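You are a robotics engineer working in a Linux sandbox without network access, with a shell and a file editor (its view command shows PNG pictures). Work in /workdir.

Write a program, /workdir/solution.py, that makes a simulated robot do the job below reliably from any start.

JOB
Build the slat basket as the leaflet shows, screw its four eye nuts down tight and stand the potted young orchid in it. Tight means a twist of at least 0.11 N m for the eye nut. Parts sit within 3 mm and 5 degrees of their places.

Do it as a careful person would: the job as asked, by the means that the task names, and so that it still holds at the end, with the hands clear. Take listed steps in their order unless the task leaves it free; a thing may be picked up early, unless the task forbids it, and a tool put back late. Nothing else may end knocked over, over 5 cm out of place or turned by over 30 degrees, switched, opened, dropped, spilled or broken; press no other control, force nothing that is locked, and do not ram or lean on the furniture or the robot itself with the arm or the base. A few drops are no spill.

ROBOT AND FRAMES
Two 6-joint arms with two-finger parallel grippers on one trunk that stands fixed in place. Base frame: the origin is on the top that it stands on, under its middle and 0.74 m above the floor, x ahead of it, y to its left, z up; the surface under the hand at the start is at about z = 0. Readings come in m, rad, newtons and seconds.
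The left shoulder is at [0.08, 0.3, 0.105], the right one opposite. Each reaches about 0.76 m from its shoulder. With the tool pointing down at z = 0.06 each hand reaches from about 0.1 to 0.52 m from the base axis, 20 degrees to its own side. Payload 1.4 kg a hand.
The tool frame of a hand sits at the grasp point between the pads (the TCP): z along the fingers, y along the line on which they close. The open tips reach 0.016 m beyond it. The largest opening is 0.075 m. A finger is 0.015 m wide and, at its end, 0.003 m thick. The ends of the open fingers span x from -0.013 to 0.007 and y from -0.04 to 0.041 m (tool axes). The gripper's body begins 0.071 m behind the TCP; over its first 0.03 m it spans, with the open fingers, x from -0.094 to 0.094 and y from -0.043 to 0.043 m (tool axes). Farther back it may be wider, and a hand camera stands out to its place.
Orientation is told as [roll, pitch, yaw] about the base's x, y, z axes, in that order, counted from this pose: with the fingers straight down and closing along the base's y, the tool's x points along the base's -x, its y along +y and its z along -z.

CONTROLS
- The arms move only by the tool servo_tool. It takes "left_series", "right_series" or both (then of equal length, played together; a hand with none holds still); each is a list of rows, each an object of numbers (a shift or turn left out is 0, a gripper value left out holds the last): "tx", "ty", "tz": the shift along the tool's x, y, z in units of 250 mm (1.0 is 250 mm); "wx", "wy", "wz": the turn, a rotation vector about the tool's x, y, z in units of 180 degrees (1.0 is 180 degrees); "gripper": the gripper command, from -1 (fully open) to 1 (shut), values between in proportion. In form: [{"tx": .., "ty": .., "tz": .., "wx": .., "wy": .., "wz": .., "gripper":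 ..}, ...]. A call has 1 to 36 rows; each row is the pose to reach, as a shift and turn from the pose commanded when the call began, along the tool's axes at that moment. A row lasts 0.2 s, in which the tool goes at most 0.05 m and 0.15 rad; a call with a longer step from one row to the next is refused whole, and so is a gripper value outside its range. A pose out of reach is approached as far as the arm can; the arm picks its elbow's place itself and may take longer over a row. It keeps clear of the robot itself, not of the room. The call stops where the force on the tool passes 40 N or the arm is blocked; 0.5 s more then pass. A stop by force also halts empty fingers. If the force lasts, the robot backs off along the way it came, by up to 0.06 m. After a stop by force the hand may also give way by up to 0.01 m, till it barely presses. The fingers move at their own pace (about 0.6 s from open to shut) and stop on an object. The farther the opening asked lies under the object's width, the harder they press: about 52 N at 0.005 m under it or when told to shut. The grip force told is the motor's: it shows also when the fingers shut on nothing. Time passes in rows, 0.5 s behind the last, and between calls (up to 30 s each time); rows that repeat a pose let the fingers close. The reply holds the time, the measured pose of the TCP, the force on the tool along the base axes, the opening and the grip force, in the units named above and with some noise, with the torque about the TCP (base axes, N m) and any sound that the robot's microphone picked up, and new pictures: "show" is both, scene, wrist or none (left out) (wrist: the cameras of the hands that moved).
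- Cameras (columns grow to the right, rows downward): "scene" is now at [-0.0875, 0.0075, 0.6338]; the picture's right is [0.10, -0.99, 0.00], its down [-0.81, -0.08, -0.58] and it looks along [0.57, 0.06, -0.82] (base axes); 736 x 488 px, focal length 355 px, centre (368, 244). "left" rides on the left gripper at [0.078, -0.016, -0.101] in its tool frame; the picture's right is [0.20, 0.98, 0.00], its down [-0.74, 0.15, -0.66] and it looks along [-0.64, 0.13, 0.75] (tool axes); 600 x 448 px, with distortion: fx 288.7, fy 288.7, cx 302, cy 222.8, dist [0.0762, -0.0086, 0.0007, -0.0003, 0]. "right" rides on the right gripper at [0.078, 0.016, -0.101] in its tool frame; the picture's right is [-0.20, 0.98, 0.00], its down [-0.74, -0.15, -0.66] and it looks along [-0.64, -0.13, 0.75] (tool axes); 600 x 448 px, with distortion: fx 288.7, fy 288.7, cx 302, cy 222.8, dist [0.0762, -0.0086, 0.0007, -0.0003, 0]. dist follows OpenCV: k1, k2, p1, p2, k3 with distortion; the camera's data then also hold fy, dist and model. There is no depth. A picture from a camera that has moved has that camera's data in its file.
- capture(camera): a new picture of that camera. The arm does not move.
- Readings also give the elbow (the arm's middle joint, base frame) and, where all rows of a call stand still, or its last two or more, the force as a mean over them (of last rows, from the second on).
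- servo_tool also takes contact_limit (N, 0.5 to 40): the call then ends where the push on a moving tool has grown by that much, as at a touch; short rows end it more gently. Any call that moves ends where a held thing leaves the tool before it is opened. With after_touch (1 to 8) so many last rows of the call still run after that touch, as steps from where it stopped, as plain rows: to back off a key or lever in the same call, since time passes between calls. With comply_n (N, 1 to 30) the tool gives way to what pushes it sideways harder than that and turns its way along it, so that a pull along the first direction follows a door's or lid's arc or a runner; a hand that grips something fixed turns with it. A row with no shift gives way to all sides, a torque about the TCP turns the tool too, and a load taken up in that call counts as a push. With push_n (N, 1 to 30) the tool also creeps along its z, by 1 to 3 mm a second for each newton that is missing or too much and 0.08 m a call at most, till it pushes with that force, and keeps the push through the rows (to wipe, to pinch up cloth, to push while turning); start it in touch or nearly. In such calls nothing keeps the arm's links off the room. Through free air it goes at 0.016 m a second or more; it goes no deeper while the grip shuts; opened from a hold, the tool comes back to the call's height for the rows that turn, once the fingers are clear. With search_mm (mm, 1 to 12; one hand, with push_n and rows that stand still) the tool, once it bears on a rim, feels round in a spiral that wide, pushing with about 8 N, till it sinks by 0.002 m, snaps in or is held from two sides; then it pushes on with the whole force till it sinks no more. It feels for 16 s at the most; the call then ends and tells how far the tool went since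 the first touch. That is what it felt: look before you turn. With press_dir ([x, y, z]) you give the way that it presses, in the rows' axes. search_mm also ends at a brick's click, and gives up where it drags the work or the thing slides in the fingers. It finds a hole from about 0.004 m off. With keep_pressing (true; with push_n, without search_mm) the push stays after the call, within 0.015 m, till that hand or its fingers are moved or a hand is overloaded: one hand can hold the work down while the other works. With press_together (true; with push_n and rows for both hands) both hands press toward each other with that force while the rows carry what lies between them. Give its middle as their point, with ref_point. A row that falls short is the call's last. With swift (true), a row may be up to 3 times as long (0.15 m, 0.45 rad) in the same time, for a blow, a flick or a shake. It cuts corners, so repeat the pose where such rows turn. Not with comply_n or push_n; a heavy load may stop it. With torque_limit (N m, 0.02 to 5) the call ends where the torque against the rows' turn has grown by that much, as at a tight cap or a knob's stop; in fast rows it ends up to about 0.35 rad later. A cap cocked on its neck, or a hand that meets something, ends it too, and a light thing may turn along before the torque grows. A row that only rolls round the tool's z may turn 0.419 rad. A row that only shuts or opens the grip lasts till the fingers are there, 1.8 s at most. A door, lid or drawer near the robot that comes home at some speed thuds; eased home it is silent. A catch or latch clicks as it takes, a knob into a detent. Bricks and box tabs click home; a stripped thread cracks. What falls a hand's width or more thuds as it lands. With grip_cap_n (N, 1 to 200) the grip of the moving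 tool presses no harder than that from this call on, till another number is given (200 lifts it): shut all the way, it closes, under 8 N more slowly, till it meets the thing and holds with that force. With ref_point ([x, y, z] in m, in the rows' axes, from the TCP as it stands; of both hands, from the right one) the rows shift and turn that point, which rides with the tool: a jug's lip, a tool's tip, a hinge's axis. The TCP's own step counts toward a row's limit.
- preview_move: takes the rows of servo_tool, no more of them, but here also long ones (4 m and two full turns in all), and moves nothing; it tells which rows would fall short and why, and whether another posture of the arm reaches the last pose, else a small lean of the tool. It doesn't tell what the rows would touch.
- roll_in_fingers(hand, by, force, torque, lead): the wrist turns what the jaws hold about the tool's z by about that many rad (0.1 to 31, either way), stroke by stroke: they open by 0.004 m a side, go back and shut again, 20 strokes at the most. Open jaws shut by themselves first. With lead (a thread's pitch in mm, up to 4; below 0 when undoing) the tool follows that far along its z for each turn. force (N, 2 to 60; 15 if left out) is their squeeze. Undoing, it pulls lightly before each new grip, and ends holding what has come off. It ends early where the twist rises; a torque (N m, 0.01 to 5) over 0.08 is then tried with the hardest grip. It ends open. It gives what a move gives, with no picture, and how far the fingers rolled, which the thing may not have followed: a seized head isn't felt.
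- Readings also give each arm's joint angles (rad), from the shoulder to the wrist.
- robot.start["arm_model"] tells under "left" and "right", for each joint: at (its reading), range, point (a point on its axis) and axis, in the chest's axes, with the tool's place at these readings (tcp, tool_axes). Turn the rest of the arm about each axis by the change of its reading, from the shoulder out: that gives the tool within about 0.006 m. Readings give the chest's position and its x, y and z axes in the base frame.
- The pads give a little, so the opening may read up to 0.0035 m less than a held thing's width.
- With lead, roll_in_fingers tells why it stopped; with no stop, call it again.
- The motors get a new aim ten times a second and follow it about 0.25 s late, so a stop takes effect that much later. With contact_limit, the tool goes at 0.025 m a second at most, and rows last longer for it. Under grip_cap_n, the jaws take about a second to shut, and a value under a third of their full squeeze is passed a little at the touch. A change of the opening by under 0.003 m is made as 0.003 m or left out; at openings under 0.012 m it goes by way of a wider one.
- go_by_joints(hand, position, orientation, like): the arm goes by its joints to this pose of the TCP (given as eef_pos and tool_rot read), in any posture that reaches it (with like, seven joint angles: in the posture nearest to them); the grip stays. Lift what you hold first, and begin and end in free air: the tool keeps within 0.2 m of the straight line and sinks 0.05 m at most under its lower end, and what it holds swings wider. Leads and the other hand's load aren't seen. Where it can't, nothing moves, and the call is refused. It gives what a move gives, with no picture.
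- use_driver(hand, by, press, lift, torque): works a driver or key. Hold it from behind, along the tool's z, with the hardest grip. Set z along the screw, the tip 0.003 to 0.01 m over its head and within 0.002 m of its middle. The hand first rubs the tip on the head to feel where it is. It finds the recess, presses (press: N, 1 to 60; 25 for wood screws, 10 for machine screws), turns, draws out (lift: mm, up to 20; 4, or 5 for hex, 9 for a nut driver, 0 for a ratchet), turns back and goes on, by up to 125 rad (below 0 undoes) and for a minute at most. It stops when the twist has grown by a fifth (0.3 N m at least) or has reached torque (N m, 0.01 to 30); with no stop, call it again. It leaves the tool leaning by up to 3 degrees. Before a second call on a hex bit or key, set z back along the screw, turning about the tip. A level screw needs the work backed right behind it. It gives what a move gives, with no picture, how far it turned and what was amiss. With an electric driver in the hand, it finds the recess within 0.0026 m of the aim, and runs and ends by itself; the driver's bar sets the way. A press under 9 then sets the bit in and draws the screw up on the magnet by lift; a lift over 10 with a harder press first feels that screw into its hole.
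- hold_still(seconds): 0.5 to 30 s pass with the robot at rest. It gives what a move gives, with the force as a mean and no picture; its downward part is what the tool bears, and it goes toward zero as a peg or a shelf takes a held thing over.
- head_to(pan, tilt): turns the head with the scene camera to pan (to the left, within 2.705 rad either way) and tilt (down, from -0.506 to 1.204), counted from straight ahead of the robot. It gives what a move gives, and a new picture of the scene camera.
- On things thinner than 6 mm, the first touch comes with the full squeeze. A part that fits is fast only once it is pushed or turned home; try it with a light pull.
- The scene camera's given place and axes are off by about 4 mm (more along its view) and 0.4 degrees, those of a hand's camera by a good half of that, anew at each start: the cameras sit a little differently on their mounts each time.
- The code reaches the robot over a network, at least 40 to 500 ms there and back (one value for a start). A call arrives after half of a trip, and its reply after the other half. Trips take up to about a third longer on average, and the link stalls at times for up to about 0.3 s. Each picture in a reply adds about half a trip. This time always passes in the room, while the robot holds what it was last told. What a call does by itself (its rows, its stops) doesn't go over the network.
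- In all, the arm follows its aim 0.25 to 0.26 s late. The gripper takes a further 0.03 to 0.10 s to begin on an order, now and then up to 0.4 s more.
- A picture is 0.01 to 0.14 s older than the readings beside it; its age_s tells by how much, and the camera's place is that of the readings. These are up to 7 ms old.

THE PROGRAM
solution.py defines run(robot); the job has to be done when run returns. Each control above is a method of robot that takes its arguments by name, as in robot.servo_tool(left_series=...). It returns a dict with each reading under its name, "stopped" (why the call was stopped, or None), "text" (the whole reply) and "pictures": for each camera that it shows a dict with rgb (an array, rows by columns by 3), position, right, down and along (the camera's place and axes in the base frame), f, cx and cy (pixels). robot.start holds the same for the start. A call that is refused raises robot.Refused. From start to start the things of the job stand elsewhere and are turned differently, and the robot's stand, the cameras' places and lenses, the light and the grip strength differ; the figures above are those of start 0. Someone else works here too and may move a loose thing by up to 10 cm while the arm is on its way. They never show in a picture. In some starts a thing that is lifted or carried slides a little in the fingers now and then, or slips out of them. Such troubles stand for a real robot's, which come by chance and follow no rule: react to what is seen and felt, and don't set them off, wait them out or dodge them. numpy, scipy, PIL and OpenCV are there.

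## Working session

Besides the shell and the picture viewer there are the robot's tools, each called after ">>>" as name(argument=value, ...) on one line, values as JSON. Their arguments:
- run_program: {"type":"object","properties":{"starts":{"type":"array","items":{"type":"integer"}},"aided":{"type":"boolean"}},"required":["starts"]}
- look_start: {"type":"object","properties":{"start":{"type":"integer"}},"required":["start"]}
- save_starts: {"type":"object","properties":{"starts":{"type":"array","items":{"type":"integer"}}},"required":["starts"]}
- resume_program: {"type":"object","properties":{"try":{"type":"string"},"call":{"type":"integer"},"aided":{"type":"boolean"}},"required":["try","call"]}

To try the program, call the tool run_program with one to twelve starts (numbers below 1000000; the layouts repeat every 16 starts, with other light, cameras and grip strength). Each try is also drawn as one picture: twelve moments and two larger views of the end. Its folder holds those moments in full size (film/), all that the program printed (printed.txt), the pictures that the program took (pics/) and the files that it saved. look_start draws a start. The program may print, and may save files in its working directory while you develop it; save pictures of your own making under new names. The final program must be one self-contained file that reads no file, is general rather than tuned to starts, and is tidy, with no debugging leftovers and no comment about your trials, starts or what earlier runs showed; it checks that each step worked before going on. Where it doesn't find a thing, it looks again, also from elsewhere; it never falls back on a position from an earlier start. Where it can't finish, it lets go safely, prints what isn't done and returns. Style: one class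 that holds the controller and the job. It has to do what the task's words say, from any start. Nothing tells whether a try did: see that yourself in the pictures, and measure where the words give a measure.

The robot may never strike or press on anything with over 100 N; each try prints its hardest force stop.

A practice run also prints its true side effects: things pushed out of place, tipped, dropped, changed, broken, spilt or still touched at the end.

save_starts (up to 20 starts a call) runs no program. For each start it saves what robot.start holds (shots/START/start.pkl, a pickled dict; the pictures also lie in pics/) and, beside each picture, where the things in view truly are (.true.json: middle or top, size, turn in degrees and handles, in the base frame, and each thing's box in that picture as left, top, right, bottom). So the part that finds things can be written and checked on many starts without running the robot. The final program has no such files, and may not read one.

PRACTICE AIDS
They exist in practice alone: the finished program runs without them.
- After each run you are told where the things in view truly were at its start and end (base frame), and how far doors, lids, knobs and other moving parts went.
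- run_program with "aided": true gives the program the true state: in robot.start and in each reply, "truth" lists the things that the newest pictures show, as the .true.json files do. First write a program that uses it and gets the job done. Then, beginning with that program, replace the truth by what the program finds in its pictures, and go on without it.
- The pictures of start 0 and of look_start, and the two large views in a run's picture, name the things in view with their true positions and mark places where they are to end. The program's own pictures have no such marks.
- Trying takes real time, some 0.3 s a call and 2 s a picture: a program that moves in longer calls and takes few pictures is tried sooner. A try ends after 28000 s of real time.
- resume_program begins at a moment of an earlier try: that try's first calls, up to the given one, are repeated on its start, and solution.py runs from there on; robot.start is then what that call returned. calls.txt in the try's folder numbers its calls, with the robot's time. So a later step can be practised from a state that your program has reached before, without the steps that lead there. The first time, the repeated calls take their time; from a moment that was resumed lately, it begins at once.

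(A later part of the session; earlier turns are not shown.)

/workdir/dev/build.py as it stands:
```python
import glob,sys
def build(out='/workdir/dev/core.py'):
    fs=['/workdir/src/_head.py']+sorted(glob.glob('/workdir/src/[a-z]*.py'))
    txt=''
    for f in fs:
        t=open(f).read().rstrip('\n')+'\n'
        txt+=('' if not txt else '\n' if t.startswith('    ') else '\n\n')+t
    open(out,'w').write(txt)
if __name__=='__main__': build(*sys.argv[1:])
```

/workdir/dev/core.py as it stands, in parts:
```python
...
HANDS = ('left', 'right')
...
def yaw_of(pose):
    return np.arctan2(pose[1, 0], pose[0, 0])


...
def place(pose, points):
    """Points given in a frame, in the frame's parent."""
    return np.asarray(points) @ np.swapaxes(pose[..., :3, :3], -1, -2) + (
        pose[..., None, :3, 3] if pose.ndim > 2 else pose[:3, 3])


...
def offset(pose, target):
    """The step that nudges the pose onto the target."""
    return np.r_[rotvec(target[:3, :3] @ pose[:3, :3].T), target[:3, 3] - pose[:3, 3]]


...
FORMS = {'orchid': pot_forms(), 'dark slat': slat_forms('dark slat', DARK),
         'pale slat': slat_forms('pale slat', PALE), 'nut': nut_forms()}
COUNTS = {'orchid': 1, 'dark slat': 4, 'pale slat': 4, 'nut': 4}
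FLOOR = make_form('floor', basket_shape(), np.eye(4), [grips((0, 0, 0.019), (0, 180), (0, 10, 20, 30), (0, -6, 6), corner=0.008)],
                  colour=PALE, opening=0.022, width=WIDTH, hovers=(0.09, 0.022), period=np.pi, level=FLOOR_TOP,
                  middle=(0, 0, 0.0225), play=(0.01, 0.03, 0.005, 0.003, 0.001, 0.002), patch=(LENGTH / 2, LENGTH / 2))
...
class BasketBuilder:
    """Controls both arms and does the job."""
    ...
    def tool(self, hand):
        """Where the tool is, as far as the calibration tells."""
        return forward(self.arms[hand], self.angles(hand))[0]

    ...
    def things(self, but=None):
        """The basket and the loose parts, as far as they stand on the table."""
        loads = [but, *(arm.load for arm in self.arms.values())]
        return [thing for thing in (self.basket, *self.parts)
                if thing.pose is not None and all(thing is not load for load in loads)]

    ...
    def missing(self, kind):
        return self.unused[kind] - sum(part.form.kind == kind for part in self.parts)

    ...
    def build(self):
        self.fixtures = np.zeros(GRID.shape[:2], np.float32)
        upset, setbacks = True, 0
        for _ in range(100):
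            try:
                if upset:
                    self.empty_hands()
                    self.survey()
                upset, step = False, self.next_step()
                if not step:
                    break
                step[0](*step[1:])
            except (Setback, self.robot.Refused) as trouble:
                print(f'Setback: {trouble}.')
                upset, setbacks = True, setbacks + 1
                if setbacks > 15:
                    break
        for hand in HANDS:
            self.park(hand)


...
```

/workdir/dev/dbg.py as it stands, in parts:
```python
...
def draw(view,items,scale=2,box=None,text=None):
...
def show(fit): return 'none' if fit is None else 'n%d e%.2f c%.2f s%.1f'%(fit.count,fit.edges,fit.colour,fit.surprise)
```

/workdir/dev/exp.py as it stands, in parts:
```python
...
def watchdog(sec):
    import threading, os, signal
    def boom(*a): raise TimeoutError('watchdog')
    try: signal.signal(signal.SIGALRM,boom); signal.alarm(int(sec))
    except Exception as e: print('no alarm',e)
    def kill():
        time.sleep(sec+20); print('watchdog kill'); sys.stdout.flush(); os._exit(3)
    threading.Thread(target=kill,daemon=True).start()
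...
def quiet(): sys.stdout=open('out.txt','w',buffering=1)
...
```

```bash
cd /workdir && cat > dev/tr.py <<'E'
"""Tracing harness for development tries."""
from exp import watchdog, quiet, readlog
from dbg import *
import core, sys, time, traceback, functools
ALLF=[f for fs in FORMS.values() for f in fs]+[FLOOR]
class Pk(pickle.Pickler):
    def persistent_id(s,o):
        for k,f in enumerate(ALLF):
            if o is f: return ('f',k)
            if o is f.shape: return ('s',k)
class Up(pickle.Unpickler):
    def persistent_load(s,p): return ALLF[p[1]] if p[0]=='f' else ALLF[p[1]].shape
def ps(P):
    return '(%.0f,%.0f,%.0f y%.0f t%.0f)'%(*(P[:3,3]*1000),np.degrees(yaw_of(P)),np.degrees(np.arccos(np.clip(abs(P[2,2]),0,1))))
def br(a):
    if isinstance(a,np.ndarray) and a.shape==(4,4): return ps(a)
    if isinstance(a,SimpleNamespace):
        if hasattr(a,'form'): return a.form.kind+('~' if a.form.becomes else '')+(ps(a.pose) if a.pose is not None else '')
        if hasattr(a,'edges') and hasattr(a,'pose'): return show(a)+ps(a.pose)
        if hasattr(a,'rgb'): return 'view'
        return getattr(a,'kind','ns')
    if isinstance(a,(tuple,list)): return '['+' '.join(map(br,a))[:400]+']'
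    if isinstance(a,(float,np.floating)): return '%.4f'%a
    if isinstance(a,np.ndarray): return str(a.round(4).ravel()[:6])
    if callable(a): return 'fn'
    return str(a)
class T(BasketBuilder):
    n=0; depth=0; truth=None; notes=()
    def p(s,*a): print('%4d %6.1f'%(s.n,s.reply['time_s']),' '*s.depth+' '.join(map(str,a)))
    def call(s,control,**kw):
        r=super().call(control,**kw); s.n+=1
        if r.get('truth'): s.truth=r['truth']
        slim={k:v for k,v in r.items() if k not in('pictures','text','arm_model')}
        with open('log.pkl','ab') as f: pickle.dump((s.n,control,{k:v for k,v in kw.items() if 'series' not in k},slim),f)
        h=next((h for h in HANDS if h+'_series' in kw),None)
        if h:
            std=('time_s','left_','right_','chest','head pan')
            ex=[l[:160] for l in r['text'].split('\n') if l and not l.startswith(std) and 'joints allow' not in l and 'picture' not in l]
            rows=kw[h+'_series']
            s.p('.',h[0].upper(),len(rows),{k:v for k,v in kw.items() if 'series' not in k and k!='show'} or '',ps(s.tool(h)),'F',r[h+'_force'],'Tz',r[h+'_wrist_torque'][2],'w',r[h+'_grip_width'],ex or '')
        return r
    def shot(s,view,items,text):
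        cv2.imwrite('v%04d_%s.jpg'%(s.n,text.split()[0]),draw(view,items,scale=1.5,text='%d %s'%(s.n,text)),[1,85])
    def true_near(s,kind,pose):
        if not s.truth: return ''
        key={'nut':'eye nut'}.get(kind,kind); c=place(pose,[0,0,0.0183 if kind=='nut' else 0])
        T_=[t for t in s.truth if key in t['name']]
        if not T_: return ''
        t=min(T_,key=lambda t:norm(c[:2]-t['centre'][:2]))
        return 'TRUE d(%.1f,%.1f) z%.1f yaw%.0f tilt%.0f'%(*(1000*(c[:2]-t['centre'][:2])),1000*t['centre'][2],t['yaw'],t['tilt'])
    def sight(s,view,thing,*a,**k):
        fit=super().sight(view,thing,*a,**k); P=fit.pose if fit else thing.pose
        s.p('sight',thing.form.kind,br(fit),'moved',(offset(thing.pose,P)[3:]*1000).round(1),s.true_near(thing.form.kind,P))
        load=s.arms[view.hand].load
        s.shot(view,[(thing.shape,P)]+([(load.shape,view.tool@load.held)] if load else []),thing.form.kind.split()[-1]+' '+show(fit)); return fit
    def sight_load(s,view):
        load=s.arms[view.hand].load; old=load.held; ok=super().sight_load(view); e=offset(old,load.held)
        s.p('sight_load',bool(ok),np.degrees(e[:3]).round(1),(e[3:]*1000).round(1))
        s.shot(view,[(load.shape,view.tool@load.held)],'load %s'%bool(ok)); return ok
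    def find_parts(s,view,*a,**k):
        op=view.open.copy(); r=super().find_parts(view,*a,**k); view.open=op
        s.p('parts',[br(p)+'%.2f'%getattr(p,'merit',0) for p in s.parts],'missing',[s.missing(k) for k in COUNTS])
        s.shot(view,[(t.shape,t.pose) for t in s.things()],'parts'); return r
    def dump(s):
        with open('st%04d.pkl'%s.n,'wb') as f: Pk(f).dump({k:({a:b for a,b in v.items() if a!='pictures'} if k=='reply' else v) for k,v in s.__dict__.items() if k!='robot'})
def traced(name):
    f=getattr(BasketBuilder,name)
    @functools.wraps(f)
    def g(s,*a,**k):
        if name in STEP: s.dump()
        s.p('>',name,*map(br,a)); s.depth+=1; t0=time.process_time()
        try: r=f(s,*a,**k)
        except Exception as e:
            if not getattr(e,'told',0):
                e.told=1; s.p('!!',type(e).__name__,str(e)[:300]); s.notes+=('%d %s: %s'%(s.n,name,str(e)[:90]),)
                if not isinstance(e,Setback): traceback.print_exc(file=sys.stdout)
            raise
        finally: s.depth-=1
        if r is not None: s.p('<',name,br(r),'cpu %.1f'%(time.process_time()-t0))
        return r
    setattr(T,name,g)
STEP=('set_up_floor','add','survey','put_down')
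for name in STEP+('calibrate','search','take','grasp','lay','choose_site','choose_grip','choose_way','choose_spot','compare','onto_rods','thread_slat','screw','stand_orchid','lower','park','turned_over','inspect','find_basket'):
    if hasattr(BasketBuilder,name): traced(name)
def go(robot,limit=4000):
    watchdog(limit); real=sys.stdout; quiet(); s=T(robot); t0=time.time()
    try: s.build()
    except BaseException: traceback.print_exc(file=sys.stdout); s.notes+=(traceback.format_exc()[-300:],)
    sys.stdout=real; print('calls',s.n,'sim %.0f real %.0f'%(s.reply['time_s'],time.time()-t0),'left',s.unused); print('\n'.join(s.notes[:12]))
def state(f):
    s=BasketBuilder.__new__(BasketBuilder); s.__dict__.update(Up(open(f,'rb')).load()); return s
E
cat > solution.py <<'E'
import sys; sys.path.insert(0, '/workdir/dev')
from tr import go
def run(robot): go(robot, 3000)
E
sed -i 's/if setbacks > 15/if setbacks > 5/' src/p_job.py; python3 dev/build.py; python3 -c "
import sys; sys.path.insert(0,'/workdir'); import solution"
```

```text
(no output)
```

>>> run_program(starts=[17,18,19,20], aided=true)

```text
start 17: the program ran to its end; ended at 1833 s after 1009 calls; force stops 1, the hardest at 40 N; side effects: none; picture: runs/028_start17/film.png
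truly, at the start (base frame, m): slat basket floor middle [0.189, -0.007, 0.049], turned 163.0 degrees; dark slat middle [0.235, 0.338, 0.008], turned 172.0 degrees; dark slat middle [0.368, 0.209, 0.008], turned -86.0 degrees; pale slat middle [0.565, -0.272, 0.008], turned -47.0 degrees; pale slat middle [0.382, -0.149, 0.008], turned -91.0 degrees; dark slat middle [0.449, 0.225, 0.008], turned -86.0 degrees; dark slat middle [0.575, 0.324, 0.008], turned 17.0 degrees; pale slat middle [0.255, -0.198, 0.008], turned -112.0 degrees; pale slat middle [0.464, -0.088, 0.008], turned -39.0 degrees; potted young orchid middle [0.331, -0.034, 0.06], turned -89.0 degrees; eye nut middle [0.361, 0.355, 0.006], turned -105.0 degrees; eye nut middle [0.498, 0.015, 0.006], turned 96.0 degrees; eye nut middle [0.383, 0.046, 0.006], turned -148.0 degrees; eye nut middle [0.329, -0.149, 0.006], turned 66.0 degrees; blue mister middle [0.401, 0.462, 0.042], turned -90.0 degrees; blue mister middle [0.453, 0.462, 0.042], turned -90.0 degrees
truly, at the end (base frame, m): slat basket floor middle [0.269, 0.118, 0.049], turned 136.0 degrees; dark slat middle [0.231, 0.154, 0.038], turned -134.0 degrees; dark slat middle [0.231, 0.154, 0.068], turned 46.0 degrees; pale slat middle [0.233, 0.081, 0.053], turned 136.0 degrees; pale slat middle [0.233, 0.081, 0.083], turned 136.0 degrees; dark slat middle [0.306, 0.081, 0.068], turned 46.0 degrees; dark slat middle [0.307, 0.082, 0.038], turned -134.0 degrees; pale slat middle [0.305, 0.155, 0.053], turned -44.0 degrees; pale slat middle [0.292, -0.202, 0.008], turned 103.0 degrees; potted young orchid middle [0.331, -0.034, 0.06], turned -89.0 degrees; eye nut middle [0.361, 0.355, 0.006], turned -105.0 degrees; eye nut middle [0.498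, 0.015, 0.006], turned 96.0 degrees; eye nut middle [0.383, 0.046, 0.006], turned -148.0 degrees; eye nut middle [0.329, -0.149, 0.006], turned 66.0 degrees
calls 1009 sim 1833 real 1778 left {'orchid': 1, 'dark slat': 0, 'pale slat': 1, 'nut': 4}
154 add: the pale slat is not where it was seen

start 18: the program did not end by itself; ended at 2932 s after 812 calls; force stops 0; side effects: none; picture: runs/028_start18/film.png
truly, at the start (base frame, m): slat basket floor middle [0.374, -0.171, 0.049], turned 87.0 degrees; dark slat middle [0.17, 0.088, 0.008], turned 175.0 degrees; dark slat middle [0.239, -0.022, 0.008], turned -139.0 degrees; pale slat middle [0.521, -0.565, 0.008], turned 150.0 degrees; pale slat middle [0.172, -0.21, 0.008], turned 94.0 degrees; dark slat middle [0.365, 0.136, 0.008], turned 148.0 degrees; dark slat middle [0.505, 0.045, 0.008], turned 81.0 degrees; pale slat middle [0.473, -0.46, 0.008], turned -178.0 degrees; pale slat middle [0.385, -0.38, 0.008], turned -11.0 degrees; potted young orchid middle [0.33, -0.56, 0.06], turned -160.0 degrees; eye nut middle [0.423, -0.009, 0.006], turned 55.0 degrees; eye nut middle [0.327, 0.041, 0.006], turned 9.0 degrees; eye nut middle [0.343, -0.305, 0.006], turned -101.0 degrees; eye nut middle [0.547, -0.405, 0.006], turned -115.0 degrees; blue mister middle [0.401, 0.262, 0.042], turned -90.0 degrees; blue mister middle [0.453, 0.318, 0.042], turned -90.0 degrees
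truly, at the end (base frame, m): slat basket floor middle [0.227, -0.472, 0.049], turned -45.0 degrees; dark slat middle [0.17, 0.088, 0.008], turned 175.0 degrees; dark slat middle [0.243, -0.232, 0.008], turned -81.0 degrees; pale slat middle [0.521, -0.565, 0.008], turned 150.0 degrees; pale slat middle [0.172, -0.21, 0.008], turned 94.0 degrees; dark slat middle [0.365, 0.136, 0.008], turned 148.0 degrees; dark slat middle [0.505, 0.045, 0.008], turned 81.0 degrees; pale slat middle [0.473, -0.46, 0.008], turned -178.0 degrees; pale slat middle [0.385, -0.38, 0.008], turned -11.0 degrees; potted young orchid middle [0.33, -0.56, 0.06], turned -160.0 degrees; eye nut middle [0.423, -0.009, 0.006], turned 55.0 degrees; eye nut middle [0.327, 0.041, 0.006], turned 9.0 degrees; eye nut middle [0.343, -0.305, 0.006], turned -101.0 degrees; eye nut middle [0.547, -0.405, 0.006], turned -115.0 degrees

start 19: the program ran to its end; ended at 573 s after 230 calls; force stops 0; side effects: none; picture: runs/028_start19/film.png
truly, at the start (base frame, m): slat basket floor middle [0.431, 0.081, 0.049], turned -138.0 degrees; dark slat middle [0.334, 0.272, 0.008], turned 38.0 degrees; dark slat middle [0.465, 0.303, 0.008], turned 81.0 degrees; pale slat middle [0.365, -0.315, 0.008], turned -73.0 degrees; pale slat middle [0.38, -0.14, 0.008], turned -88.0 degrees; dark slat middle [0.215, 0.034, 0.008], turned -27.0 degrees; dark slat middle [0.192, 0.228, 0.008], turned -68.0 degrees; pale slat middle [0.443, -0.178, 0.008], turned -90.0 degrees; pale slat middle [0.493, -0.147, 0.008], turned -103.0 degrees; potted young orchid middle [0.222, -0.324, 0.06], turned -70.0 degrees; eye nut middle [0.185, 0.12, 0.006], turned -133.0 degrees; eye nut middle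 [0.314, -0.065, 0.006], turned -114.0 degrees; eye nut middle [0.264, -0.156, 0.006], turned -93.0 degrees; eye nut middle [0.151, -0.195, 0.006], turned 165.0 degrees; blue mister middle [0.401, 0.462, 0.042], turned -90.0 degrees; blue mister middle [0.453, 0.462, 0.042], turned -90.0 degrees
truly, at the end (base frame, m): slat basket floor middle [0.193, -0.064, 0.049], turned -106.0 degrees; dark slat middle [0.207, -0.014, 0.038], turned -15.0 degrees; dark slat middle [0.207, -0.014, 0.068], turned -16.0 degrees; pale slat middle [0.143, -0.05, 0.053], turned 74.0 degrees; pale slat middle [0.243, -0.078, 0.053], turned -106.0 degrees; dark slat middle [0.178, -0.114, 0.038], turned 164.0 degrees; dark slat middle [0.178, -0.114, 0.068], turned 164.0 degrees; pale slat middle [0.143, -0.05, 0.083], turned -106.0 degrees; pale slat middle [0.243, -0.078, 0.083], turned -106.0 degrees; potted young orchid middle [0.222, -0.324, 0.06], turned -70.0 degrees; eye nut middle [0.185, 0.12, 0.006], turned -133.0 degrees; eye nut middle [0.314, -0.065, 0.006], turned -114.0 degrees; eye nut middle [0.137, -0.452, 0.018], turned 12.0 degrees; eye nut middle [0.151, -0.195, 0.006], turned 165.0 degrees
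calls 230 sim 573 real 744 left {'orchid': 1, 'dark slat': 0, 'pale slat': 0, 'nut': 4}
204 onto_rods: the nut does not go onto the rods
213 take: the arm was stopped on its way
217 take: the arm was stopped on its way
221 take: the arm was stopped on its way
225 take: the arm was stopped on its way
229 take: the arm was stopped on its way

start 20: the program ran to its end; ended at 48 s after 9 calls; force stops 0; side effects: none; picture: runs/028_start20/film.png
truly, at the start (base frame, m): slat basket floor middle [0.385, 0.14, 0.049], turned -80.0 degrees; dark slat middle [0.334, 0.369, 0.008], turned -86.0 degrees; dark slat middle [0.375, 0.247, 0.008], turned 175.0 degrees; pale slat middle [0.209, 0.03, 0.008], turned 128.0 degrees; pale slat middle [0.111, -0.115, 0.008], turned 139.0 degrees; dark slat middle [0.456, 0.383, 0.008], turned -86.0 degrees; dark slat middle [0.503, 0.334, 0.008], turned 100.0 degrees; pale slat middle [0.443, -0.227, 0.008], turned 113.0 degrees; pale slat middle [0.449, 0.006, 0.008], turned -24.0 degrees; potted young orchid middle [0.328, -0.227, 0.06], turned -163.0 degrees; eye nut middle [0.225, 0.135, 0.006], turned -138.0 degrees; eye nut middle [0.147, 0.135, 0.006], turned -66.0 degrees; eye nut middle [0.192, 0.217, 0.006], turned -152.0 degrees; blue mister middle [0.401, 0.562, 0.042], turned -90.0 degrees; slat basket leaflet middle [0.644, 0.15, 0.133], turned -90.0 degrees; blue mister middle [0.453, 0.562, 0.042], turned -90.0 degrees
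truly, at the end (base frame, m): slat basket floor middle [0.385, 0.14, 0.049], turned -80.0 degrees; dark slat middle [0.334, 0.369, 0.008], turned -86.0 degrees; dark slat middle [0.375, 0.247, 0.008], turned 175.0 degrees; pale slat middle [0.209, 0.03, 0.008], turned 128.0 degrees; pale slat middle [0.111, -0.115, 0.008], turned 139.0 degrees; dark slat middle [0.456, 0.383, 0.008], turned -86.0 degrees; dark slat middle [0.503, 0.334, 0.008], turned 100.0 degrees; pale slat middle [0.443, -0.227, 0.008], turned 113.0 degrees; pale slat middle [0.449, 0.006, 0.008], turned -24.0 degrees; potted young orchid middle [0.328, -0.227, 0.06], turned -163.0 degrees; eye nut middle [0.225, 0.135, 0.006], turned -138.0 degrees; eye nut middle [0.244, 0.463, 0.006], turned -159.0 degrees; eye nut middle [0.147, 0.135, 0.006], turned -66.0 degrees; eye nut middle [0.192, 0.217, 0.006], turned -152.0 degrees
calls 9 sim 48 real 63 left {'orchid': 1, 'dark slat': 4, 'pale slat': 4, 'nut': 4}
9 set_up_floor: OpenCV(4.12.0) /io/opencv/modules/imgproc/src/imgwarp.cpp:1703: error: (-215:Assertion fai
.open, pixels)
  File "/workdir/dev/core.py", line 502, in sample
    values = cv2.remap(image, grid, None, cv2.INTER_LINEAR, borderMode=cv2.BORDER_CONSTANT)
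cv2.error: OpenCV(4.12.0) /io/opencv/modules/imgproc/src/imgwarp.cpp:1703: error: (-215:Assertion failed) !_map1.empty() in function 'remap'
```

```bash
cd /workdir/runs; grep -v '^ *[0-9]* *[0-9.]*  *\. ' 028_start18/out.txt | cut -c1-230 | head -90
```

```text
   0    0.0 > survey
   0    0.0  > park left
   1    3.5  > park right
   3    8.9  > find_basket view
   3    8.9  < find_basket (372,-163,0 y88 t0) cpu 2.3
   3    8.9  parts ['orchid(327,-549,0 y0 t0)1.91', 'dark slat(170,94,8 y175 t0)1.88', 'dark slat(238,-16,8 y40 t0)1.79', 'dark slat(501,50,8 y80 t0)1.73', 'dark slat(364,141,8 y148 t0)1.72', 'pale slat(512,-550,8 y149 t0)1.94', '
   3    8.9 > set_up_floor
   3    8.9  > choose_site
   3    8.9  < choose_site (215,-30,0 y90 t0) cpu 2.8
   3    8.9  > choose_grip [dark slat(238,-16,8 y40 t0)]
   3    8.9  < choose_grip [right dark slat(238,-16,8 y40 t0) 13] cpu 0.0
   3    8.9  > calibrate right
   3    8.9   > park left
   4   28.4   sight floor n460 e0.93 c0.88 s1.6(373,-175,-8 y88 t2) moved [  1.1 -11.9  -8.3] TRUE d(-1.2,-4.1) z49.0 yaw87 tilt0
   4   28.4   > park left
   5   35.7   sight floor n519 e0.91 c0.89 s1.6(381,-170,2 y88 t0) moved [ 4.8 -3.3  1.7] TRUE d(7.2,0.9) z49.0 yaw87 tilt0
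   5   35.7   > park left
   6   39.2   sight floor n494 e0.90 c0.87 s1.6(379,-168,-2 y88 t0) moved [ 1.8 -0.5 -1.7] TRUE d(4.8,3.3) z49.0 yaw87 tilt0
   6   39.2   > park left
   7   42.5   sight floor n434 e0.91 c0.96 s0.7(380,-170,1 y88 t0) moved [ 0.5 -3.4  0.9] TRUE d(6.5,0.9) z49.0 yaw87 tilt0
   7   42.5   > park left
   8   46.6   sight floor n530 e0.93 c0.85 s1.2(380,-167,-1 y88 t0) moved [-0.2 -0.7 -0.7] TRUE d(6.4,4.0) z49.0 yaw87 tilt0
   8   46.6  > choose_grip [dark slat(247,-19,8 y40 t0)]
   8   46.6  < choose_grip [right dark slat(247,-19,8 y40 t0) 5] cpu 0.1
   8   46.6  > take right dark slat(247,-19,8 y40 t0) 5
   8   46.6   > park left
   9   51.8   sight dark slat n62 e0.89 c1.00 s1.8(244,-18,9 y42 t0) moved [-3.7  1.4  1.4] TRUE d(4.7,4.4) z8.0 yaw-139 tilt0
   9   51.8   > turned_over view dark slat(247,-19,8 y40 t0) (244,-18,9 y42 t0)
   9   51.8   < turned_over False cpu 0.0
   9   51.8   > grasp right dark slat(244,-18,9 y42 t0) 5
  11   55.5    > lower right (242,-19,22 y-138 t10) 0 0.1200 8
  12   57.1    < lower -0.0002 cpu 0.0
  14   60.6    sight_load True [-0.  -0.1  0. ] [-1.1 -0.3 -0.2]
  14   60.6  < take True cpu 1.2
  14   60.6  > put_down right
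  14   60.6   > choose_spot right
  14   60.6   < choose_spot [dark slat (249,-227,0 y100 t0) (249,-227,8 y100 t0)] cpu 0.3
  14   60.6   > lay right (249,-227,8 y100 t0)
  14   60.6    > park left
  15   65.2    sight_load True [-0.   0.1  0. ] [-0.  0. -0.]
  16   67.3    > lower right (249,-230,19 y-80 t10) 0.0050 0.0400 3
  17   69.7    < lower 0.0006 cpu 0.0
  18   71.5 > set_up_floor
  18   71.5  > choose_grip [floor(381,-166,0 y88 t0)]
  18   71.5  < choose_grip [right floor(381,-166,0 y88 t0) 6] cpu 0.0
  18   71.5  > take right floor(381,-166,0 y88 t0) 6
  18   71.5   > park left
  19   75.6   sight floor n362 e0.94 c0.94 s1.5(381,-166,1 y88 t0) moved [-0.1  0.1  0.7] TRUE d(6.8,4.9) z49.0 yaw87 tilt0
  19   75.6   > turned_over view floor(381,-166,0 y88 t0) (381,-166,1 y88 t0)
  19   75.6   < turned_over False cpu 0.0
  20   78.8   sight floor n390 e0.91 c0.90 s0.1(381,-166,1 y88 t0) moved [ 0.4 -0.1 -0.1] TRUE d(7.2,4.8) z49.0 yaw87 tilt0
  20   78.8   > turned_over view floor(381,-166,1 y88 t0) (381,-166,1 y88 t0)
  20   78.8   < turned_over False cpu 0.0
  20   78.8   > grasp right floor(381,-166,1 y88 t0) 6
  21   81.2    > lower right (381,-172,38 y-92 t20) 0 0.1200 8
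  22   82.9    < lower 0.0008 cpu 0.0
  24   86.3    sight_load True [-0.1 -0.3 -0.1] [-2.7 -0.3  0.6]
  24   86.3  < take True cpu 2.8
  24   86.3  > choose_way right
  24   86.3  > put_down right
  24   86.3   > choose_spot right
  24   86.3   < choose_spot [floor (266,-450,0 y-46 t0) (266,-450,0 y-46 t0)] cpu 0.4
  24   86.3   > lay right (266,-450,0 y-46 t0)
  24   86.3    > park left
  25   94.7    sight_load True [-0.1  0.   0. ] [0.1 0.  0. ]
  26   97.3    > lower right (262,-445,38 y134 t20) 0.0050 0.0400 3
  28  100.5    < lower 0.0030 cpu 0.0
  29  102.2  > calibrate right
  29  102.2   > park left
  30  106.0   sight floor n451 e0.90 c0.93 s8.9(263,-448,0 y-47 t1) moved [-3.2  2.3  0.1] TRUE d(8.1,1.4) z49.0 yaw-47 tilt0
  30  106.0   > park left
  31  109.6   sight floor n495 e0.94 c0.92 s3.4(263,-447,0 y-47 t0) moved [-1.6 -2.2  0.2] TRUE d(8.3,1.8) z49.0 yaw-47 tilt0
  31  109.6   > park left
  32  114.2   sight floor n494 e0.95 c0.84 s1.4(264,-445,0 y-46 t0) moved [-1.  -0.1  0.4] TRUE d(8.9,4.0) z49.0 yaw-47 tilt0
  32  114.2 > set_up_floor
  32  114.2  > choose_grip [floor(265,-445,0 y-46 t0)]
  32  114.2  < choose_grip [right floor(265,-445,0 y-46 t0) 3] cpu 0.0
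  32  114.2  > take right floor(265,-445,0 y-46 t0) 3
  32  114.2   > park left
  33  117.4   sight floor n388 e0.92 c0.94 s3.4(264,-445,1 y-47 t0) moved [-0.8 -0.6  0.8] TRUE d(8.8,3.6) z49.0 yaw-47 tilt0
  33  117.4   > turned_over view floor(265,-445,0 y-46 t0) (264,-445,1 y-47 t0)
  33  117.4   < turned_over False cpu 0.0
  34  120.7   sight floor n363 e0.91 c0.94 s0.7(265,-446,1 y-46 t0) moved [ 0.8 -0.6 -0. ] TRUE d(9.6,3.0) z49.0 yaw-47 tilt0
  34  120.7   > turned_over view floor(264,-445,1 y-47 t0) (265,-446,1 y-46 t0)
  34  120.7   < turned_over False cpu 0.0
  34  120.7   > grasp right floor(265,-446,1 y-46 t0) 3
  35  122.8    > lower right (263,-444,37 y134 t10) 0 0.1200 8
  36  124.5    < lower 0.0007 cpu 0.0
  38  127.8    sight_load True [ 0.1 -0.1 -0. ] [ 0.2 -0.5 -0.3]
  38  127.8  < take True cpu 2.5
```

```bash
cd /workdir/runs && cat > /workdir/tmp/lg <<'E'
#!/bin/bash
# lg run from to [all]
f=$(ls -d /workdir/runs/$1*)/out.txt
awk -v a=$2 -v b=$3 '$1+0>=a && $1+0<=b' $f | grep -v -e '> park' -e 'turned_over' | if [ -z "$4" ]; then grep -v '^ *[0-9]* *[0-9.]*  *\. '; else cat; fi | cut -c1-${W:-210}
E
chmod +x /workdir/tmp/lg; grep -e '> add' -e '> set_up' -e '!!' -e '< choose_grip' -e '< choose_spot' -e '< choose_site' 028_start17/out.txt | cut -c1-150 | head -50; ls 028_start18/st* | head -5
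```

```text
   3    7.7 > set_up_floor
   3    7.7  < choose_site (275,120,0 y135 t0) cpu 1.8
   3    7.7  < choose_grip [left floor(197,0,0 y163 t0) 18] cpu 0.0
   8   40.0  < choose_grip [left floor(199,-7,0 y163 t0) 18] cpu 0.0
  21   76.5 > set_up_floor
  21   76.5 > add dark slat
  21   76.5  < choose_grip [left dark slat(596,334,8 y18 t0) 10] cpu 0.4
  39  116.9 > add dark slat
  39  116.9  < choose_grip [left dark slat(247,345,8 y172 t0) 19] cpu 0.1
  52  148.6 > add pale slat
  52  148.6  < choose_grip [left pale slat(267,-200,8 y68 t0) 29] cpu 0.2
  65  182.1 > add pale slat
  65  182.1  < choose_grip [right pale slat(585,-275,8 y133 t0) 29] cpu 0.2
  71  206.6  < choose_grip [right pale slat(585,-275,8 y133 t0) 29] cpu 0.3
  90  249.1 > add dark slat
  90  249.1  < choose_grip [left dark slat(383,215,8 y95 t0) 24] cpu 0.2
 107  289.8 > add dark slat
 107  289.8  < choose_grip [left dark slat(466,231,8 y95 t0) 15] cpu 0.1
 121  322.4 > add pale slat
 121  322.4  < choose_grip [right pale slat(495,-100,8 y141 t0) 24] cpu 0.1
 124  331.8  < choose_grip [right pale slat(397,-150,8 y89 t0) 38] cpu 0.1
 131  347.3   < choose_spot [pale slat (175,-150,0 y-10 t0) (175,-150,8 y-10 t0)] cpu 0.3
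 136  359.4 > add pale slat
 136  359.4  < choose_grip [left pale slat(175,-150,8 y-10 t0) 10] cpu 0.1
 151  393.1 > add pale slat
 151  393.1  < choose_grip [left pale slat(457,-88,8 y141 t0) 50] cpu 0.1
 154  400.8  !! Setback the pale slat is not where it was seen
 156  407.2 > add pale slat
 156  407.2  < choose_grip [right pale slat(482,-89,8 y142 t0) 19] cpu 0.1
 163  427.8   < choose_spot [pale slat (286,-205,0 y-77 t0) (286,-205,8 y-77 t0)] cpu 0.3
 167  440.4 > add pale slat
 167  440.4  < choose_grip [right pale slat(286,-205,8 y-77 t0) 15] cpu 0.2
 172  448.4   < choose_spot [pale slat (286,-205,0 y-77 t0) (286,-205,8 y-77 t0)] cpu 0.2
 176  455.9 > add pale slat
 176  455.9  < choose_grip [right pale slat(286,-205,8 y-77 t0) 15] cpu 0.1
 181  463.6   < choose_spot [pale slat (286,-205,0 y-77 t0) (286,-205,8 y-77 t0)] cpu 0.3
 185  470.9 > add pale slat
 185  470.9  < choose_grip [right pale slat(286,-205,8 y-77 t0) 15] cpu 0.1
 191  479.5   < choose_spot [pale slat (286,-205,0 y-77 t0) (286,-205,8 y-77 t0)] cpu 0.3
 195  486.9 > add pale slat
 195  486.9  < choose_grip [right pale slat(286,-205,8 y-77 t0) 15] cpu 0.1
 201  495.4   < choose_spot [pale slat (286,-205,0 y-77 t0) (286,-205,8 y-77 t0)] cpu 0.3
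 205  502.9 > add pale slat
 205  502.9  < choose_grip [right pale slat(286,-205,8 y-77 t0) 15] cpu 0.1
 211  511.7   < choose_spot [pale slat (286,-205,0 y-77 t0) (286,-205,8 y-77 t0)] cpu 0.3
 215  519.1 > add pale slat
 215  519.1  < choose_grip [right pale slat(286,-205,8 y-77 t0) 15] cpu 0.1
 220  526.7   < choose_spot [pale slat (286,-205,0 y-77 t0) (286,-205,8 y-77 t0)] cpu 0.2
 224  533.9 > add pale slat
 224  533.9  < choose_grip [right pale slat(286,-205,8 y-77 t0) 15] cpu 0.0
028_start18/st0000.pkl
028_start18/st0003.pkl
028_start18/st0014.pkl
028_start18/st0018.pkl
028_start18/st0024.pkl
```

```bash
cd /workdir/runs && grep -e '> add' -e '> set_up' -e '!!' -e '< choose_spot' -e '< choose_site' 028_start19/out.txt | cut -c1-120 | head -30; /workdir/tmp/lg 028_start19 160 213 all
```

```text
   3    7.5 > set_up_floor
   3    7.5  < choose_site (200,-60,0 y75 t0) cpu 1.0
  14   50.3   < choose_spot [dark slat (475,-337,0 y-35 t0) (475,-337,8 y-35 t0)] cpu 0.3
  18   63.2 > set_up_floor
  23   73.7   < choose_spot [nut (288,-266,0 y56 t0) (288,-266,3 y56 t17)] cpu 0.2
  27   86.1 > set_up_floor
  41  123.9 > set_up_floor
  41  123.9 > add dark slat
  52  148.7 > add dark slat
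  70  197.8 > add pale slat
  76  211.4   < choose_spot [pale slat (498,-314,0 y-175 t0) (498,-314,8 y-175 t0)] cpu 0.3
  80  221.2 > add pale slat
  92  246.5 > add pale slat
 105  272.7 > add dark slat
 110  281.6   < choose_spot [dark slat (545,-280,0 y15 t0) (545,-280,8 y15 t0)] cpu 0.3
 114  294.7 > add dark slat
 124  314.8 > add dark slat
 139  350.8 > add pale slat
 151  378.2 > add pale slat
 169  411.4 > add nut
 204  472.3   !! Setback the nut does not go onto the rods
 204  472.3  < choose_spot [nut (132,-460,0 y12 t0) (132,-460,0 y12 t0)] cpu 0.1
 212  496.1 > add nut
 213  499.8   !! Setback the arm was stopped on its way
 216  513.5 > add nut
 217  517.7   !! Setback the arm was stopped on its way
 220  531.4 > add nut
 221  535.5   !! Setback the arm was stopped on its way
 224  548.6 > add nut
 225  552.9   !! Setback the arm was stopped on its way
 160  396.7    . R 4 {'contact_limit': 5} (243,-85,119 y-105 t20) F [-1.2, -1.5, -0.1] Tz 0.0 w 0.0149 ["stopped in row 4 (right hand): the force on the tool changed by as much as was asked; the commanded pose 
 160  396.7    > compare right
 160  396.7     sight_load True [ 0.   0.2 -0.1] [ 0.   0.  -0.1]
 160  396.7     sight floor n326 e0.76 c0.85 s2.5(197,-66,1 y75 t0) moved [-0.5  0.2  1. ] TRUE d(0.5,-5.8) z49.0 yaw-105 tilt0
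 160  396.7    < compare [(197,-66,1 y75 t0) (-1,-50,103 y0 t0)] cpu 1.0
 161  398.6    . R 1  (244,-85,123 y-105 t21) F [-0.4, -0.8, -0.6] Tz 0.03 w 0.0149 
 162  399.5    . R 1  (244,-85,123 y-105 t21) F [0.1, 0.4, -0.2] Tz -0.02 w 0.0149 
 163  400.7    . R 4 {'contact_limit': 5} (243,-86,119 y-105 t20) F [-0.4, -0.5, -0.5] Tz 0.0 w 0.0149 ["stopped in row 3 (right hand): the force on the tool changed by as much as was asked; the commanded pose 
 163  400.7    > compare right
 163  400.7     sight_load True [ 0.  -0.1 -0. ] [ 0. -0. -0.]
 163  400.7     sight floor n325 e0.75 c0.86 s2.1(197,-66,1 y75 t0) moved [-0.  -0.1  1.1] TRUE d(0.4,-5.9) z49.0 yaw-105 tilt0
 163  400.7    < compare [(197,-66,1 y75 t0) (-1,-50,104 y0 t0)] cpu 2.5
 164  404.0    . R 1  (244,-86,123 y-105 t20) F [-0.6, 0.6, -0.9] Tz -0.01 w 0.0149 
 165  404.9    . R 1  (244,-86,124 y-105 t20) F [-0.5, -0.7, -1.0] Tz 0.01 w 0.0149 
 166  405.7    . R 1  (244,-85,124 y-105 t20) F [-1.2, -1.9, 0.4] Tz -0.02 w 0.0149 
 167  407.1    . R 4 {'contact_limit': 5} (246,-85,109 y-105 t20) F [-0.2, 0.4, 0.7] Tz 0.0 w 0.0149 
 167  407.1    > compare right
 167  407.1     sight_load True [0.  0.1 0. ] [ 0.1  0.  -0.2]
 167  407.1     sight floor n319 e0.73 c0.84 s1.5(198,-66,1 y75 t0) moved [ 0.2 -0.1  1.2] TRUE d(0.6,-5.9) z49.0 yaw-105 tilt0
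 167  407.1    < compare [(198,-66,1 y75 t0) (1,-52,94 y0 t0)] cpu 2.0
 167  407.1   < onto_rods (198,-66,1 y75 t0) cpu 8.6
 167  407.1   > lower right (244,-86,98 y-105 t20) 0 0.2000 10
 168  410.2    . R 2 {'contact_limit': 10} (245,-85,99 y-105 t21) F [1.5, 0.9, 1.3] Tz 0.01 w 0.0149 
 168  410.2   < lower 0.0008 cpu 0.0
 169  411.4   . R 3  (244,-86,98 y-105 t20) F [0.2, 0.9, -0.2] Tz 0.01 w 0.0298 
 169  411.4 > add nut
 169  411.4  > choose_grip [nut~(200,105,10 y-130 t77) nut~(332,-75,10 y-110 t77) nut~(144,-215,10 y160 t77) nut(288,-266,0 y56 t0)]
 169  411.4  < choose_grip [right nut(288,-266,0 y56 t0) 0] cpu 0.3
 169  411.4  > take right nut(288,-266,0 y56 t0) 0
 170  414.5   . R 10  (289,-267,66 y-124 t0) F [-0.2, -0.2, -0.1] Tz -0.02 w 0.0298 
 170  414.5   sight nut n96 e0.77 c0.95 s0.9(287,-273,0 y58 t0) moved [-1.2 -6.9  0.1] TRUE d(-1.2,-7.8) z18.0 yaw57 tilt0
 170  414.5   > grasp right nut(287,-273,0 y58 t0) 0
 171  416.4    . R 3  (286,-273,43 y-122 t0) F [-0.1, 0.0, 0.2] Tz 0.01 w 0.0298 
 171  416.4    > lower right (287,-273,30 y-122 t0) 0 0.1200 8
 172  417.6     . R 3 {'contact_limit': 8} (287,-273,29 y-122 t0) F [-0.1, 0.8, 0.1] Tz -0.03 w 0.0298 
 172  417.6    < lower -0.0012 cpu 0.0
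 173  419.2    . R 3 {'grip_cap_n': 200} (287,-273,29 y-122 t0) F [0.9, 0.5, 0.5] Tz 0.04 w 0.005 
 174  420.4    . R 3  (287,-273,63 y-122 t0) F [-0.1, 0.2, -0.8] Tz -0.03 w 0.005 
 174  420.4    sight_load True [ 0.1 -0.4  0.1] [-0.9 -1.3 -1. ]
 174  420.4  < take True cpu 1.1
 174  420.4  > choose_way right
 174  420.4  < choose_way [0 (-52,-52,105 y60 t0)] cpu 0.1
 174  420.4  > onto_rods right (-52,-52,0 y60 t0) [0. 0. 0.] 0.0960 0.0500 4
 175  424.5   . R 15  (233,-131,136 y-45 t1) F [0.1, 0.2, 0.1] Tz 0.01 w 0.005 
 175  424.5   > compare right 0.0060
 175  424.5    sight_load False [0. 0. 0.] [0. 0. 0.]
 175  424.5    sight floor n438 e0.75 c0.87 s2.0(196,-65,1 y75 t0) moved [-1.6  1.2  0.9] TRUE d(-0.9,-4.8) z49.0 yaw-105 tilt0
 175  424.5   < compare [(196,-65,1 y75 t0) (-55,-51,108 y60 t1)] cpu 2.0
 176  427.6   . R 2  (233,-131,132 y-45 t0) F [0.5, -0.8, -0.6] Tz -0.02 w 0.005 
 176  427.6   > compare right 0.0020
 176  427.6    sight_load True [-0.  -0.1  0. ] [ 0.2  0.2 -0.1]
 176  427.6    sight floor n437 e0.78 c0.88 s2.1(196,-65,1 y75 t0) moved [-0.2  0.   1.1] TRUE d(-1.1,-4.7) z49.0 yaw-105 tilt0
 176  427.6   < compare [(196,-65,1 y75 t0) (-54,-51,104 y60 t0)] cpu 2.2
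 177  430.8   . R 2  (233,-131,132 y-45 t1) F [-0.8, -0.2, -0.2] Tz 0.0 w 0.005 
 177  430.8   > compare right 0.0020
 177  430.8    sight_load True [-0.  -0.1  0. ] [ 0.   0.1 -0.1]
 177  430.8    sight floor n437 e0.77 c0.87 s2.1(196,-65,1 y75 t0) moved [ 0.1 -0.   1. ] TRUE d(-1.0,-4.7) z49.0 yaw-105 tilt0
 177  430.8   < compare [(196,-65,1 y75 t0) (-54,-51,104 y60 t0)] cpu 2.1
 178  434.0   . R 2  (233,-130,132 y-44 t1) F [0.8, 0.6, -0.2] Tz -0.01 w 0.005 
 179  434.8   . R 1  (233,-130,129 y-44 t0) F [-0.1, -0.2, 0.0] Tz -0.02 w 0.005 
 180  435.9   . R 7 {'contact_limit': 4} (233,-129,127 y-44 t1) F [-0.8, -0.5, -0.2] Tz -0.01 w 0.005 ["stopped in row 2 (right hand): the force on the tool changed by as much as was asked; the commanded pose n
 180  435.9   > compare right
 180  435.9    sight_load True [ 0.  -0.2  0.1] [ 0.  -0.1 -0. ]
 180  435.9    sight floor n429 e0.77 c0.88 s2.8(197,-65,1 y75 t0) moved [ 0.6 -0.2  0.9] TRUE d(-0.4,-4.9) z49.0 yaw-105 tilt0
 180  435.9   < compare [(197,-65,1 y75 t0) (-53,-50,100 y60 t0)] cpu 2.0
 181  438.8   . R 1  (233,-129,127 y-44 t1) F [-1.0, 0.4, -0.1] Tz -0.04 w 0.005 
 182  439.6   . R 1  (233,-130,128 y-45 t1) F [0.0, 0.5, -0.4] Tz 0.03 w 0.005 
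 183  440.7   . R 7 {'contact_limit': 4} (233,-130,127 y-45 t1) F [-0.7, 0.0, 0.3] Tz 0.02 w 0.005 ["stopped in row 2 (right hand): the force on the tool changed by as much as was asked; the commanded pose now 
 183  440.7   > compare right
 183  440.7    sight_load True [-0.  -0.1  0. ] [0.1 0.1 0.1]
 183  440.7    sight floor n428 e0.76 c0.86 s1.9(197,-65,1 y75 t0) moved [ 0.6 -0.4  0.7] TRUE d(0.2,-5.3) z49.0 yaw-105 tilt0
 183  440.7   < compare [(197,-65,1 y75 t0) (-53,-51,99 y60 t0)] cpu 1.9
 184  443.5   . R 1  (233,-130,128 y-44 t1) F [0.8, -0.1, -1.8] Tz 0.01 w 0.005 
 185  444.3   . R 1  (233,-130,128 y-45 t1) F [-0.4, -0.4, -0.1] Tz -0.02 w 0.005 
 186  445.4   . R 7 {'contact_limit': 4} (233,-130,128 y-45 t1) F [-0.8, -0.4, -0.2] Tz 0.02 w 0.005 ["stopped in row 2 (right hand): the force on the tool changed by as much as was asked; the commanded pose no
 186  445.4   > compare right
 186  445.4    sight_load True [-0.   0.4  0. ] [ 0.1 -0.  -0.1]
 186  445.4    sight floor n430 e0.77 c0.87 s2.1(197,-65,1 y75 t0) moved [-0.1  0.2  0.9] TRUE d(0.1,-5.1) z49.0 yaw-105 tilt0
 186  445.4   < compare [(197,-65,1 y75 t0) (-54,-51,100 y60 t0)] cpu 1.4
 187  447.7   . R 1  (233,-130,128 y-45 t1) F [-0.3, 0.2, -0.3] Tz 0.0 w 0.005 
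 188  448.8   . R 7 {'contact_limit': 4} (233,-130,128 y-45 t1) F [-0.5, -0.2, -0.5] Tz 0.0 w 0.005 ["stopped in row 3 (right hand): the force on the tool changed by as much as was asked; the commanded pose now
 188  448.8   > compare right
 188  448.8    sight_load True [-0.  -0.2  0. ] [-0.1 -0.  -0. ]
 188  448.8    sight floor n429 e0.76 c0.88 s1.9(197,-65,1 y75 t0) moved [-0.1  0.   0.8] TRUE d(0.1,-5.1) z49.0 yaw-105 tilt0
 188  448.8   < compare [(197,-65,1 y75 t0) (-54,-51,100 y60 t0)] cpu 1.3
 189  450.9   . R 1  (234,-130,127 y-45 t1) F [-0.3, -0.3, -0.1] Tz 0.01 w 0.005 
 190  451.8   . R 1  (233,-130,128 y-45 t1) F [0.3, -0.5, -1.1] Tz -0.05 w 0.005 
 191  453.0   . R 7 {'contact_limit': 4} (234,-130,126 y-45 t1) F [-0.5, 0.4, -2.1] Tz 0.0 w 0.005 ["stopped in row 3 (right hand): the force on the tool changed by as much as was asked; the commanded pose now 
 191  453.0   > compare right
 191  453.0    sight_load True [-0.  -0.5  0. ] [-0.5  0.  -0. ]
 191  453.0    sight floor n420 e0.82 c0.88 s5.4(195,-65,2 y75 t0) moved [-2.   0.   2.2] TRUE d(-1.0,-5.1) z49.0 yaw-105 tilt0
 191  453.0   < compare [(195,-65,2 y75 t0) (-53,-54,97 y60 t1)] cpu 1.9
 192  455.8   . R 1  (233,-131,129 y-45 t1) F [0.5, -0.1, -1.7] Tz 0.0 w 0.005 
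 193  456.6   . R 1  (230,-128,130 y-44 t2) F [0.9, 1.2, -0.1] Tz 0.0 w 0.005 
 194  457.4   . R 1  (231,-129,129 y-44 t1) F [-0.4, -0.5, -0.4] Tz 0.02 w 0.005 
 195  458.6   . R 7 {'contact_limit': 4} (231,-129,128 y-44 t1) F [-1.5, 0.9, 2.0] Tz 0.01 w 0.005 ["stopped in row 3 (right hand): the force on the tool changed by as much as was asked; the commanded pose now 
 195  458.6   > compare right
 195  458.6    sight_load True [-0.  -0.7  0. ] [-0.3  0.   0.1]
 195  458.6    sight floor n423 e0.79 c0.89 s3.7(194,-68,1 y75 t0) moved [-1.3 -3.1  1.3] TRUE d(-0.3,-5.1) z49.0 yaw-106 tilt0
 195  458.6   < compare [(194,-68,1 y75 t0) (-50,-50,99 y60 t1)] cpu 1.1
 196  460.6   . R 1  (232,-129,129 y-44 t2) F [-0.4, 0.4, -1.6] Tz 0.02 w 0.005 
 197  461.4   . R 1  (231,-132,129 y-45 t2) F [0.2, -0.2, -0.5] Tz 0.04 w 0.005 
 198  462.2   . R 1  (230,-133,129 y-45 t2) F [-0.3, -0.2, -1.4] Tz -0.02 w 0.005 
 199  463.6   . R 7 {'contact_limit': 4} (231,-134,126 y-45 t3) F [0.6, -0.7, -0.6] Tz 0.02 w 0.005 ["stopped in row 4 (right hand): the force on the tool changed by as much as was asked; the commanded pose now
 199  463.6   > compare right
 199  463.6    sight_load True [ 0.  -0.4  0.1] [-0.1 -0.1  0.2]
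 199  463.6    sight floor n409 e0.78 c0.89 s4.3(192,-69,1 y75 t0) moved [-1.5 -0.5  1.3] TRUE d(-0.8,-4.6) z49.0 yaw-106 tilt0
 199  463.6   < compare [(192,-69,1 y75 t0) (-53,-53,97 y60 t1)] cpu 2.1
 200  466.7   . R 1  (231,-134,128 y-45 t3) F [-0.2, -0.7, -0.7] Tz 0.01 w 0.005 
 201  467.5   . R 1  (228,-134,129 y-45 t2) F [0.3, 0.7, -0.2] Tz 0.0 w 0.005 
 202  468.3   . R 1  (228,-134,128 y-45 t2) F [0.3, 0.3, 0.6] Tz -0.03 w 0.005 
 203  469.4   . R 7 {'contact_limit': 4} (228,-135,128 y-45 t2) F [0.2, 0.1, 0.1] Tz -0.02 w 0.005 ["stopped in row 2 (right hand): the force on the tool changed by as much as was asked; the commanded pose now 
 203  469.4   > compare right
 203  469.4    sight_load True [-0.  -0.4  0. ] [-0.2  0.1  0.1]
 203  469.4    sight floor n419 e0.80 c0.88 s3.6(193,-69,1 y75 t0) moved [ 0.4 -0.2  1.3] TRUE d(-0.4,-4.8) z49.0 yaw-106 tilt0
 203  469.4   < compare [(193,-69,1 y75 t0) (-55,-50,99 y60 t0)] cpu 2.0
 204  472.3   . R 1  (228,-135,128 y-45 t2) F [-0.3, 0.1, -1.1] Tz 0.0 w 0.005 
 204  472.3   !! Setback the nut does not go onto the rods
 204  472.3 > put_down right
 204  472.3  > choose_spot right
 204  472.3  < choose_spot [nut (132,-460,0 y12 t0) (132,-460,0 y12 t0)] cpu 0.1
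 204  472.3  > lay right (132,-460,0 y12 t0)
 205  477.7   . R 23  (131,-459,58 y-167 t3) F [-0.3, -0.7, 0.3] Tz 0.01 w 0.005 
 205  477.7   sight_load True [-0.  -0.6 -0. ] [-0.3 -0.2  0.2]
 206  479.7   . R 3  (131,-458,34 y-167 t3) F [-0.8, -0.7, 0.4] Tz 0.03 w 0.005 
 206  479.7   > lower right (132,-459,28 y-167 t4) 0.0050 0.0400 3
 207  481.0    . R 7 {'contact_limit': 3} (133,-458,32 y-167 t4) F [-0.3, -1.0, 1.1] Tz 0.02 w 0.005 ["stopped in row 3 (right hand): the force on the tool changed by as much as was asked; the commanded pose no
 208  482.1    . R 6 {'contact_limit': 3} (133,-458,32 y-167 t4) F [-0.2, 0.0, -0.1] Tz -0.01 w 0.005 ["stopped in row 2 (right hand): the force on the tool changed by as much as was asked; the commanded pose n
 208  482.1   < lower 0.0042 cpu 0.0
 209  483.5   . R 3  (133,-458,32 y-167 t4) F [0.2, 0.0, 0.0] Tz 0.0 w 0.0298 
 209  483.5 > survey
 210  487.6   . R 15  (311,-301,495 y-176 t85) F [-0.1, -0.5, -1.4] Tz 0.03 w 0.0298 
 211  488.6  > find_basket view
 211  488.6  < find_basket (193,-69,0 y74 t0) cpu 0.5
 211  488.6  parts ['orchid(222,-331,0 y-0 t0)1.80', 'nut~(200,105,10 y-130 t77)1.91', 'nut~(147,-217,10 y170 t77)1.91', 'nut(329,-75,0 y170 t0)1.78'] missing [0, 0, 0, 1]
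 211  488.6  > search left
 211  488.6   > calibrate left
 212  496.1   . L 11  (306,165,161 y152 t18) F [-1.1, 1.0, -0.6] Tz 0.03 w 0.0747 
 212  496.1   parts ['orchid(222,-331,0 y-0 t0)1.80', 'nut~(200,105,10 y-130 t77)1.91', 'nut~(147,-217,10 y170 t77)1.91', 'nut(329,-75,0 y170 t0)1.78', 'nut~(328,-49,10 y-80 t77)1.48'] missing [0, 0, 0, 0]
 212  496.1 > add nut
 212  496.1  > choose_grip [nut~(200,105,10 y-130 t77) nut~(147,-217,10 y170 t77) nut(329,-75,0 y170 t0) nut~(328,-49,10 y-80 t77)]
 212  496.1  < choose_grip [left nut~(200,105,10 y-130 t77) 0] cpu 0.2
 212  496.1  > take left nut~(200,105,10 y-130 t77) 0
 213  499.8   . L 11  (177,122,59 y140 t47) F [0.7, -0.5, 0.7] Tz -0.03 w 0.0446 ["left hand out of reach, approached as far as the arm can: row 10 (row 10: the arm would meet the robot's body; short by 0.009 m
 213  499.8   !! Setback the arm was stopped on its way
 213  499.8 > survey
```

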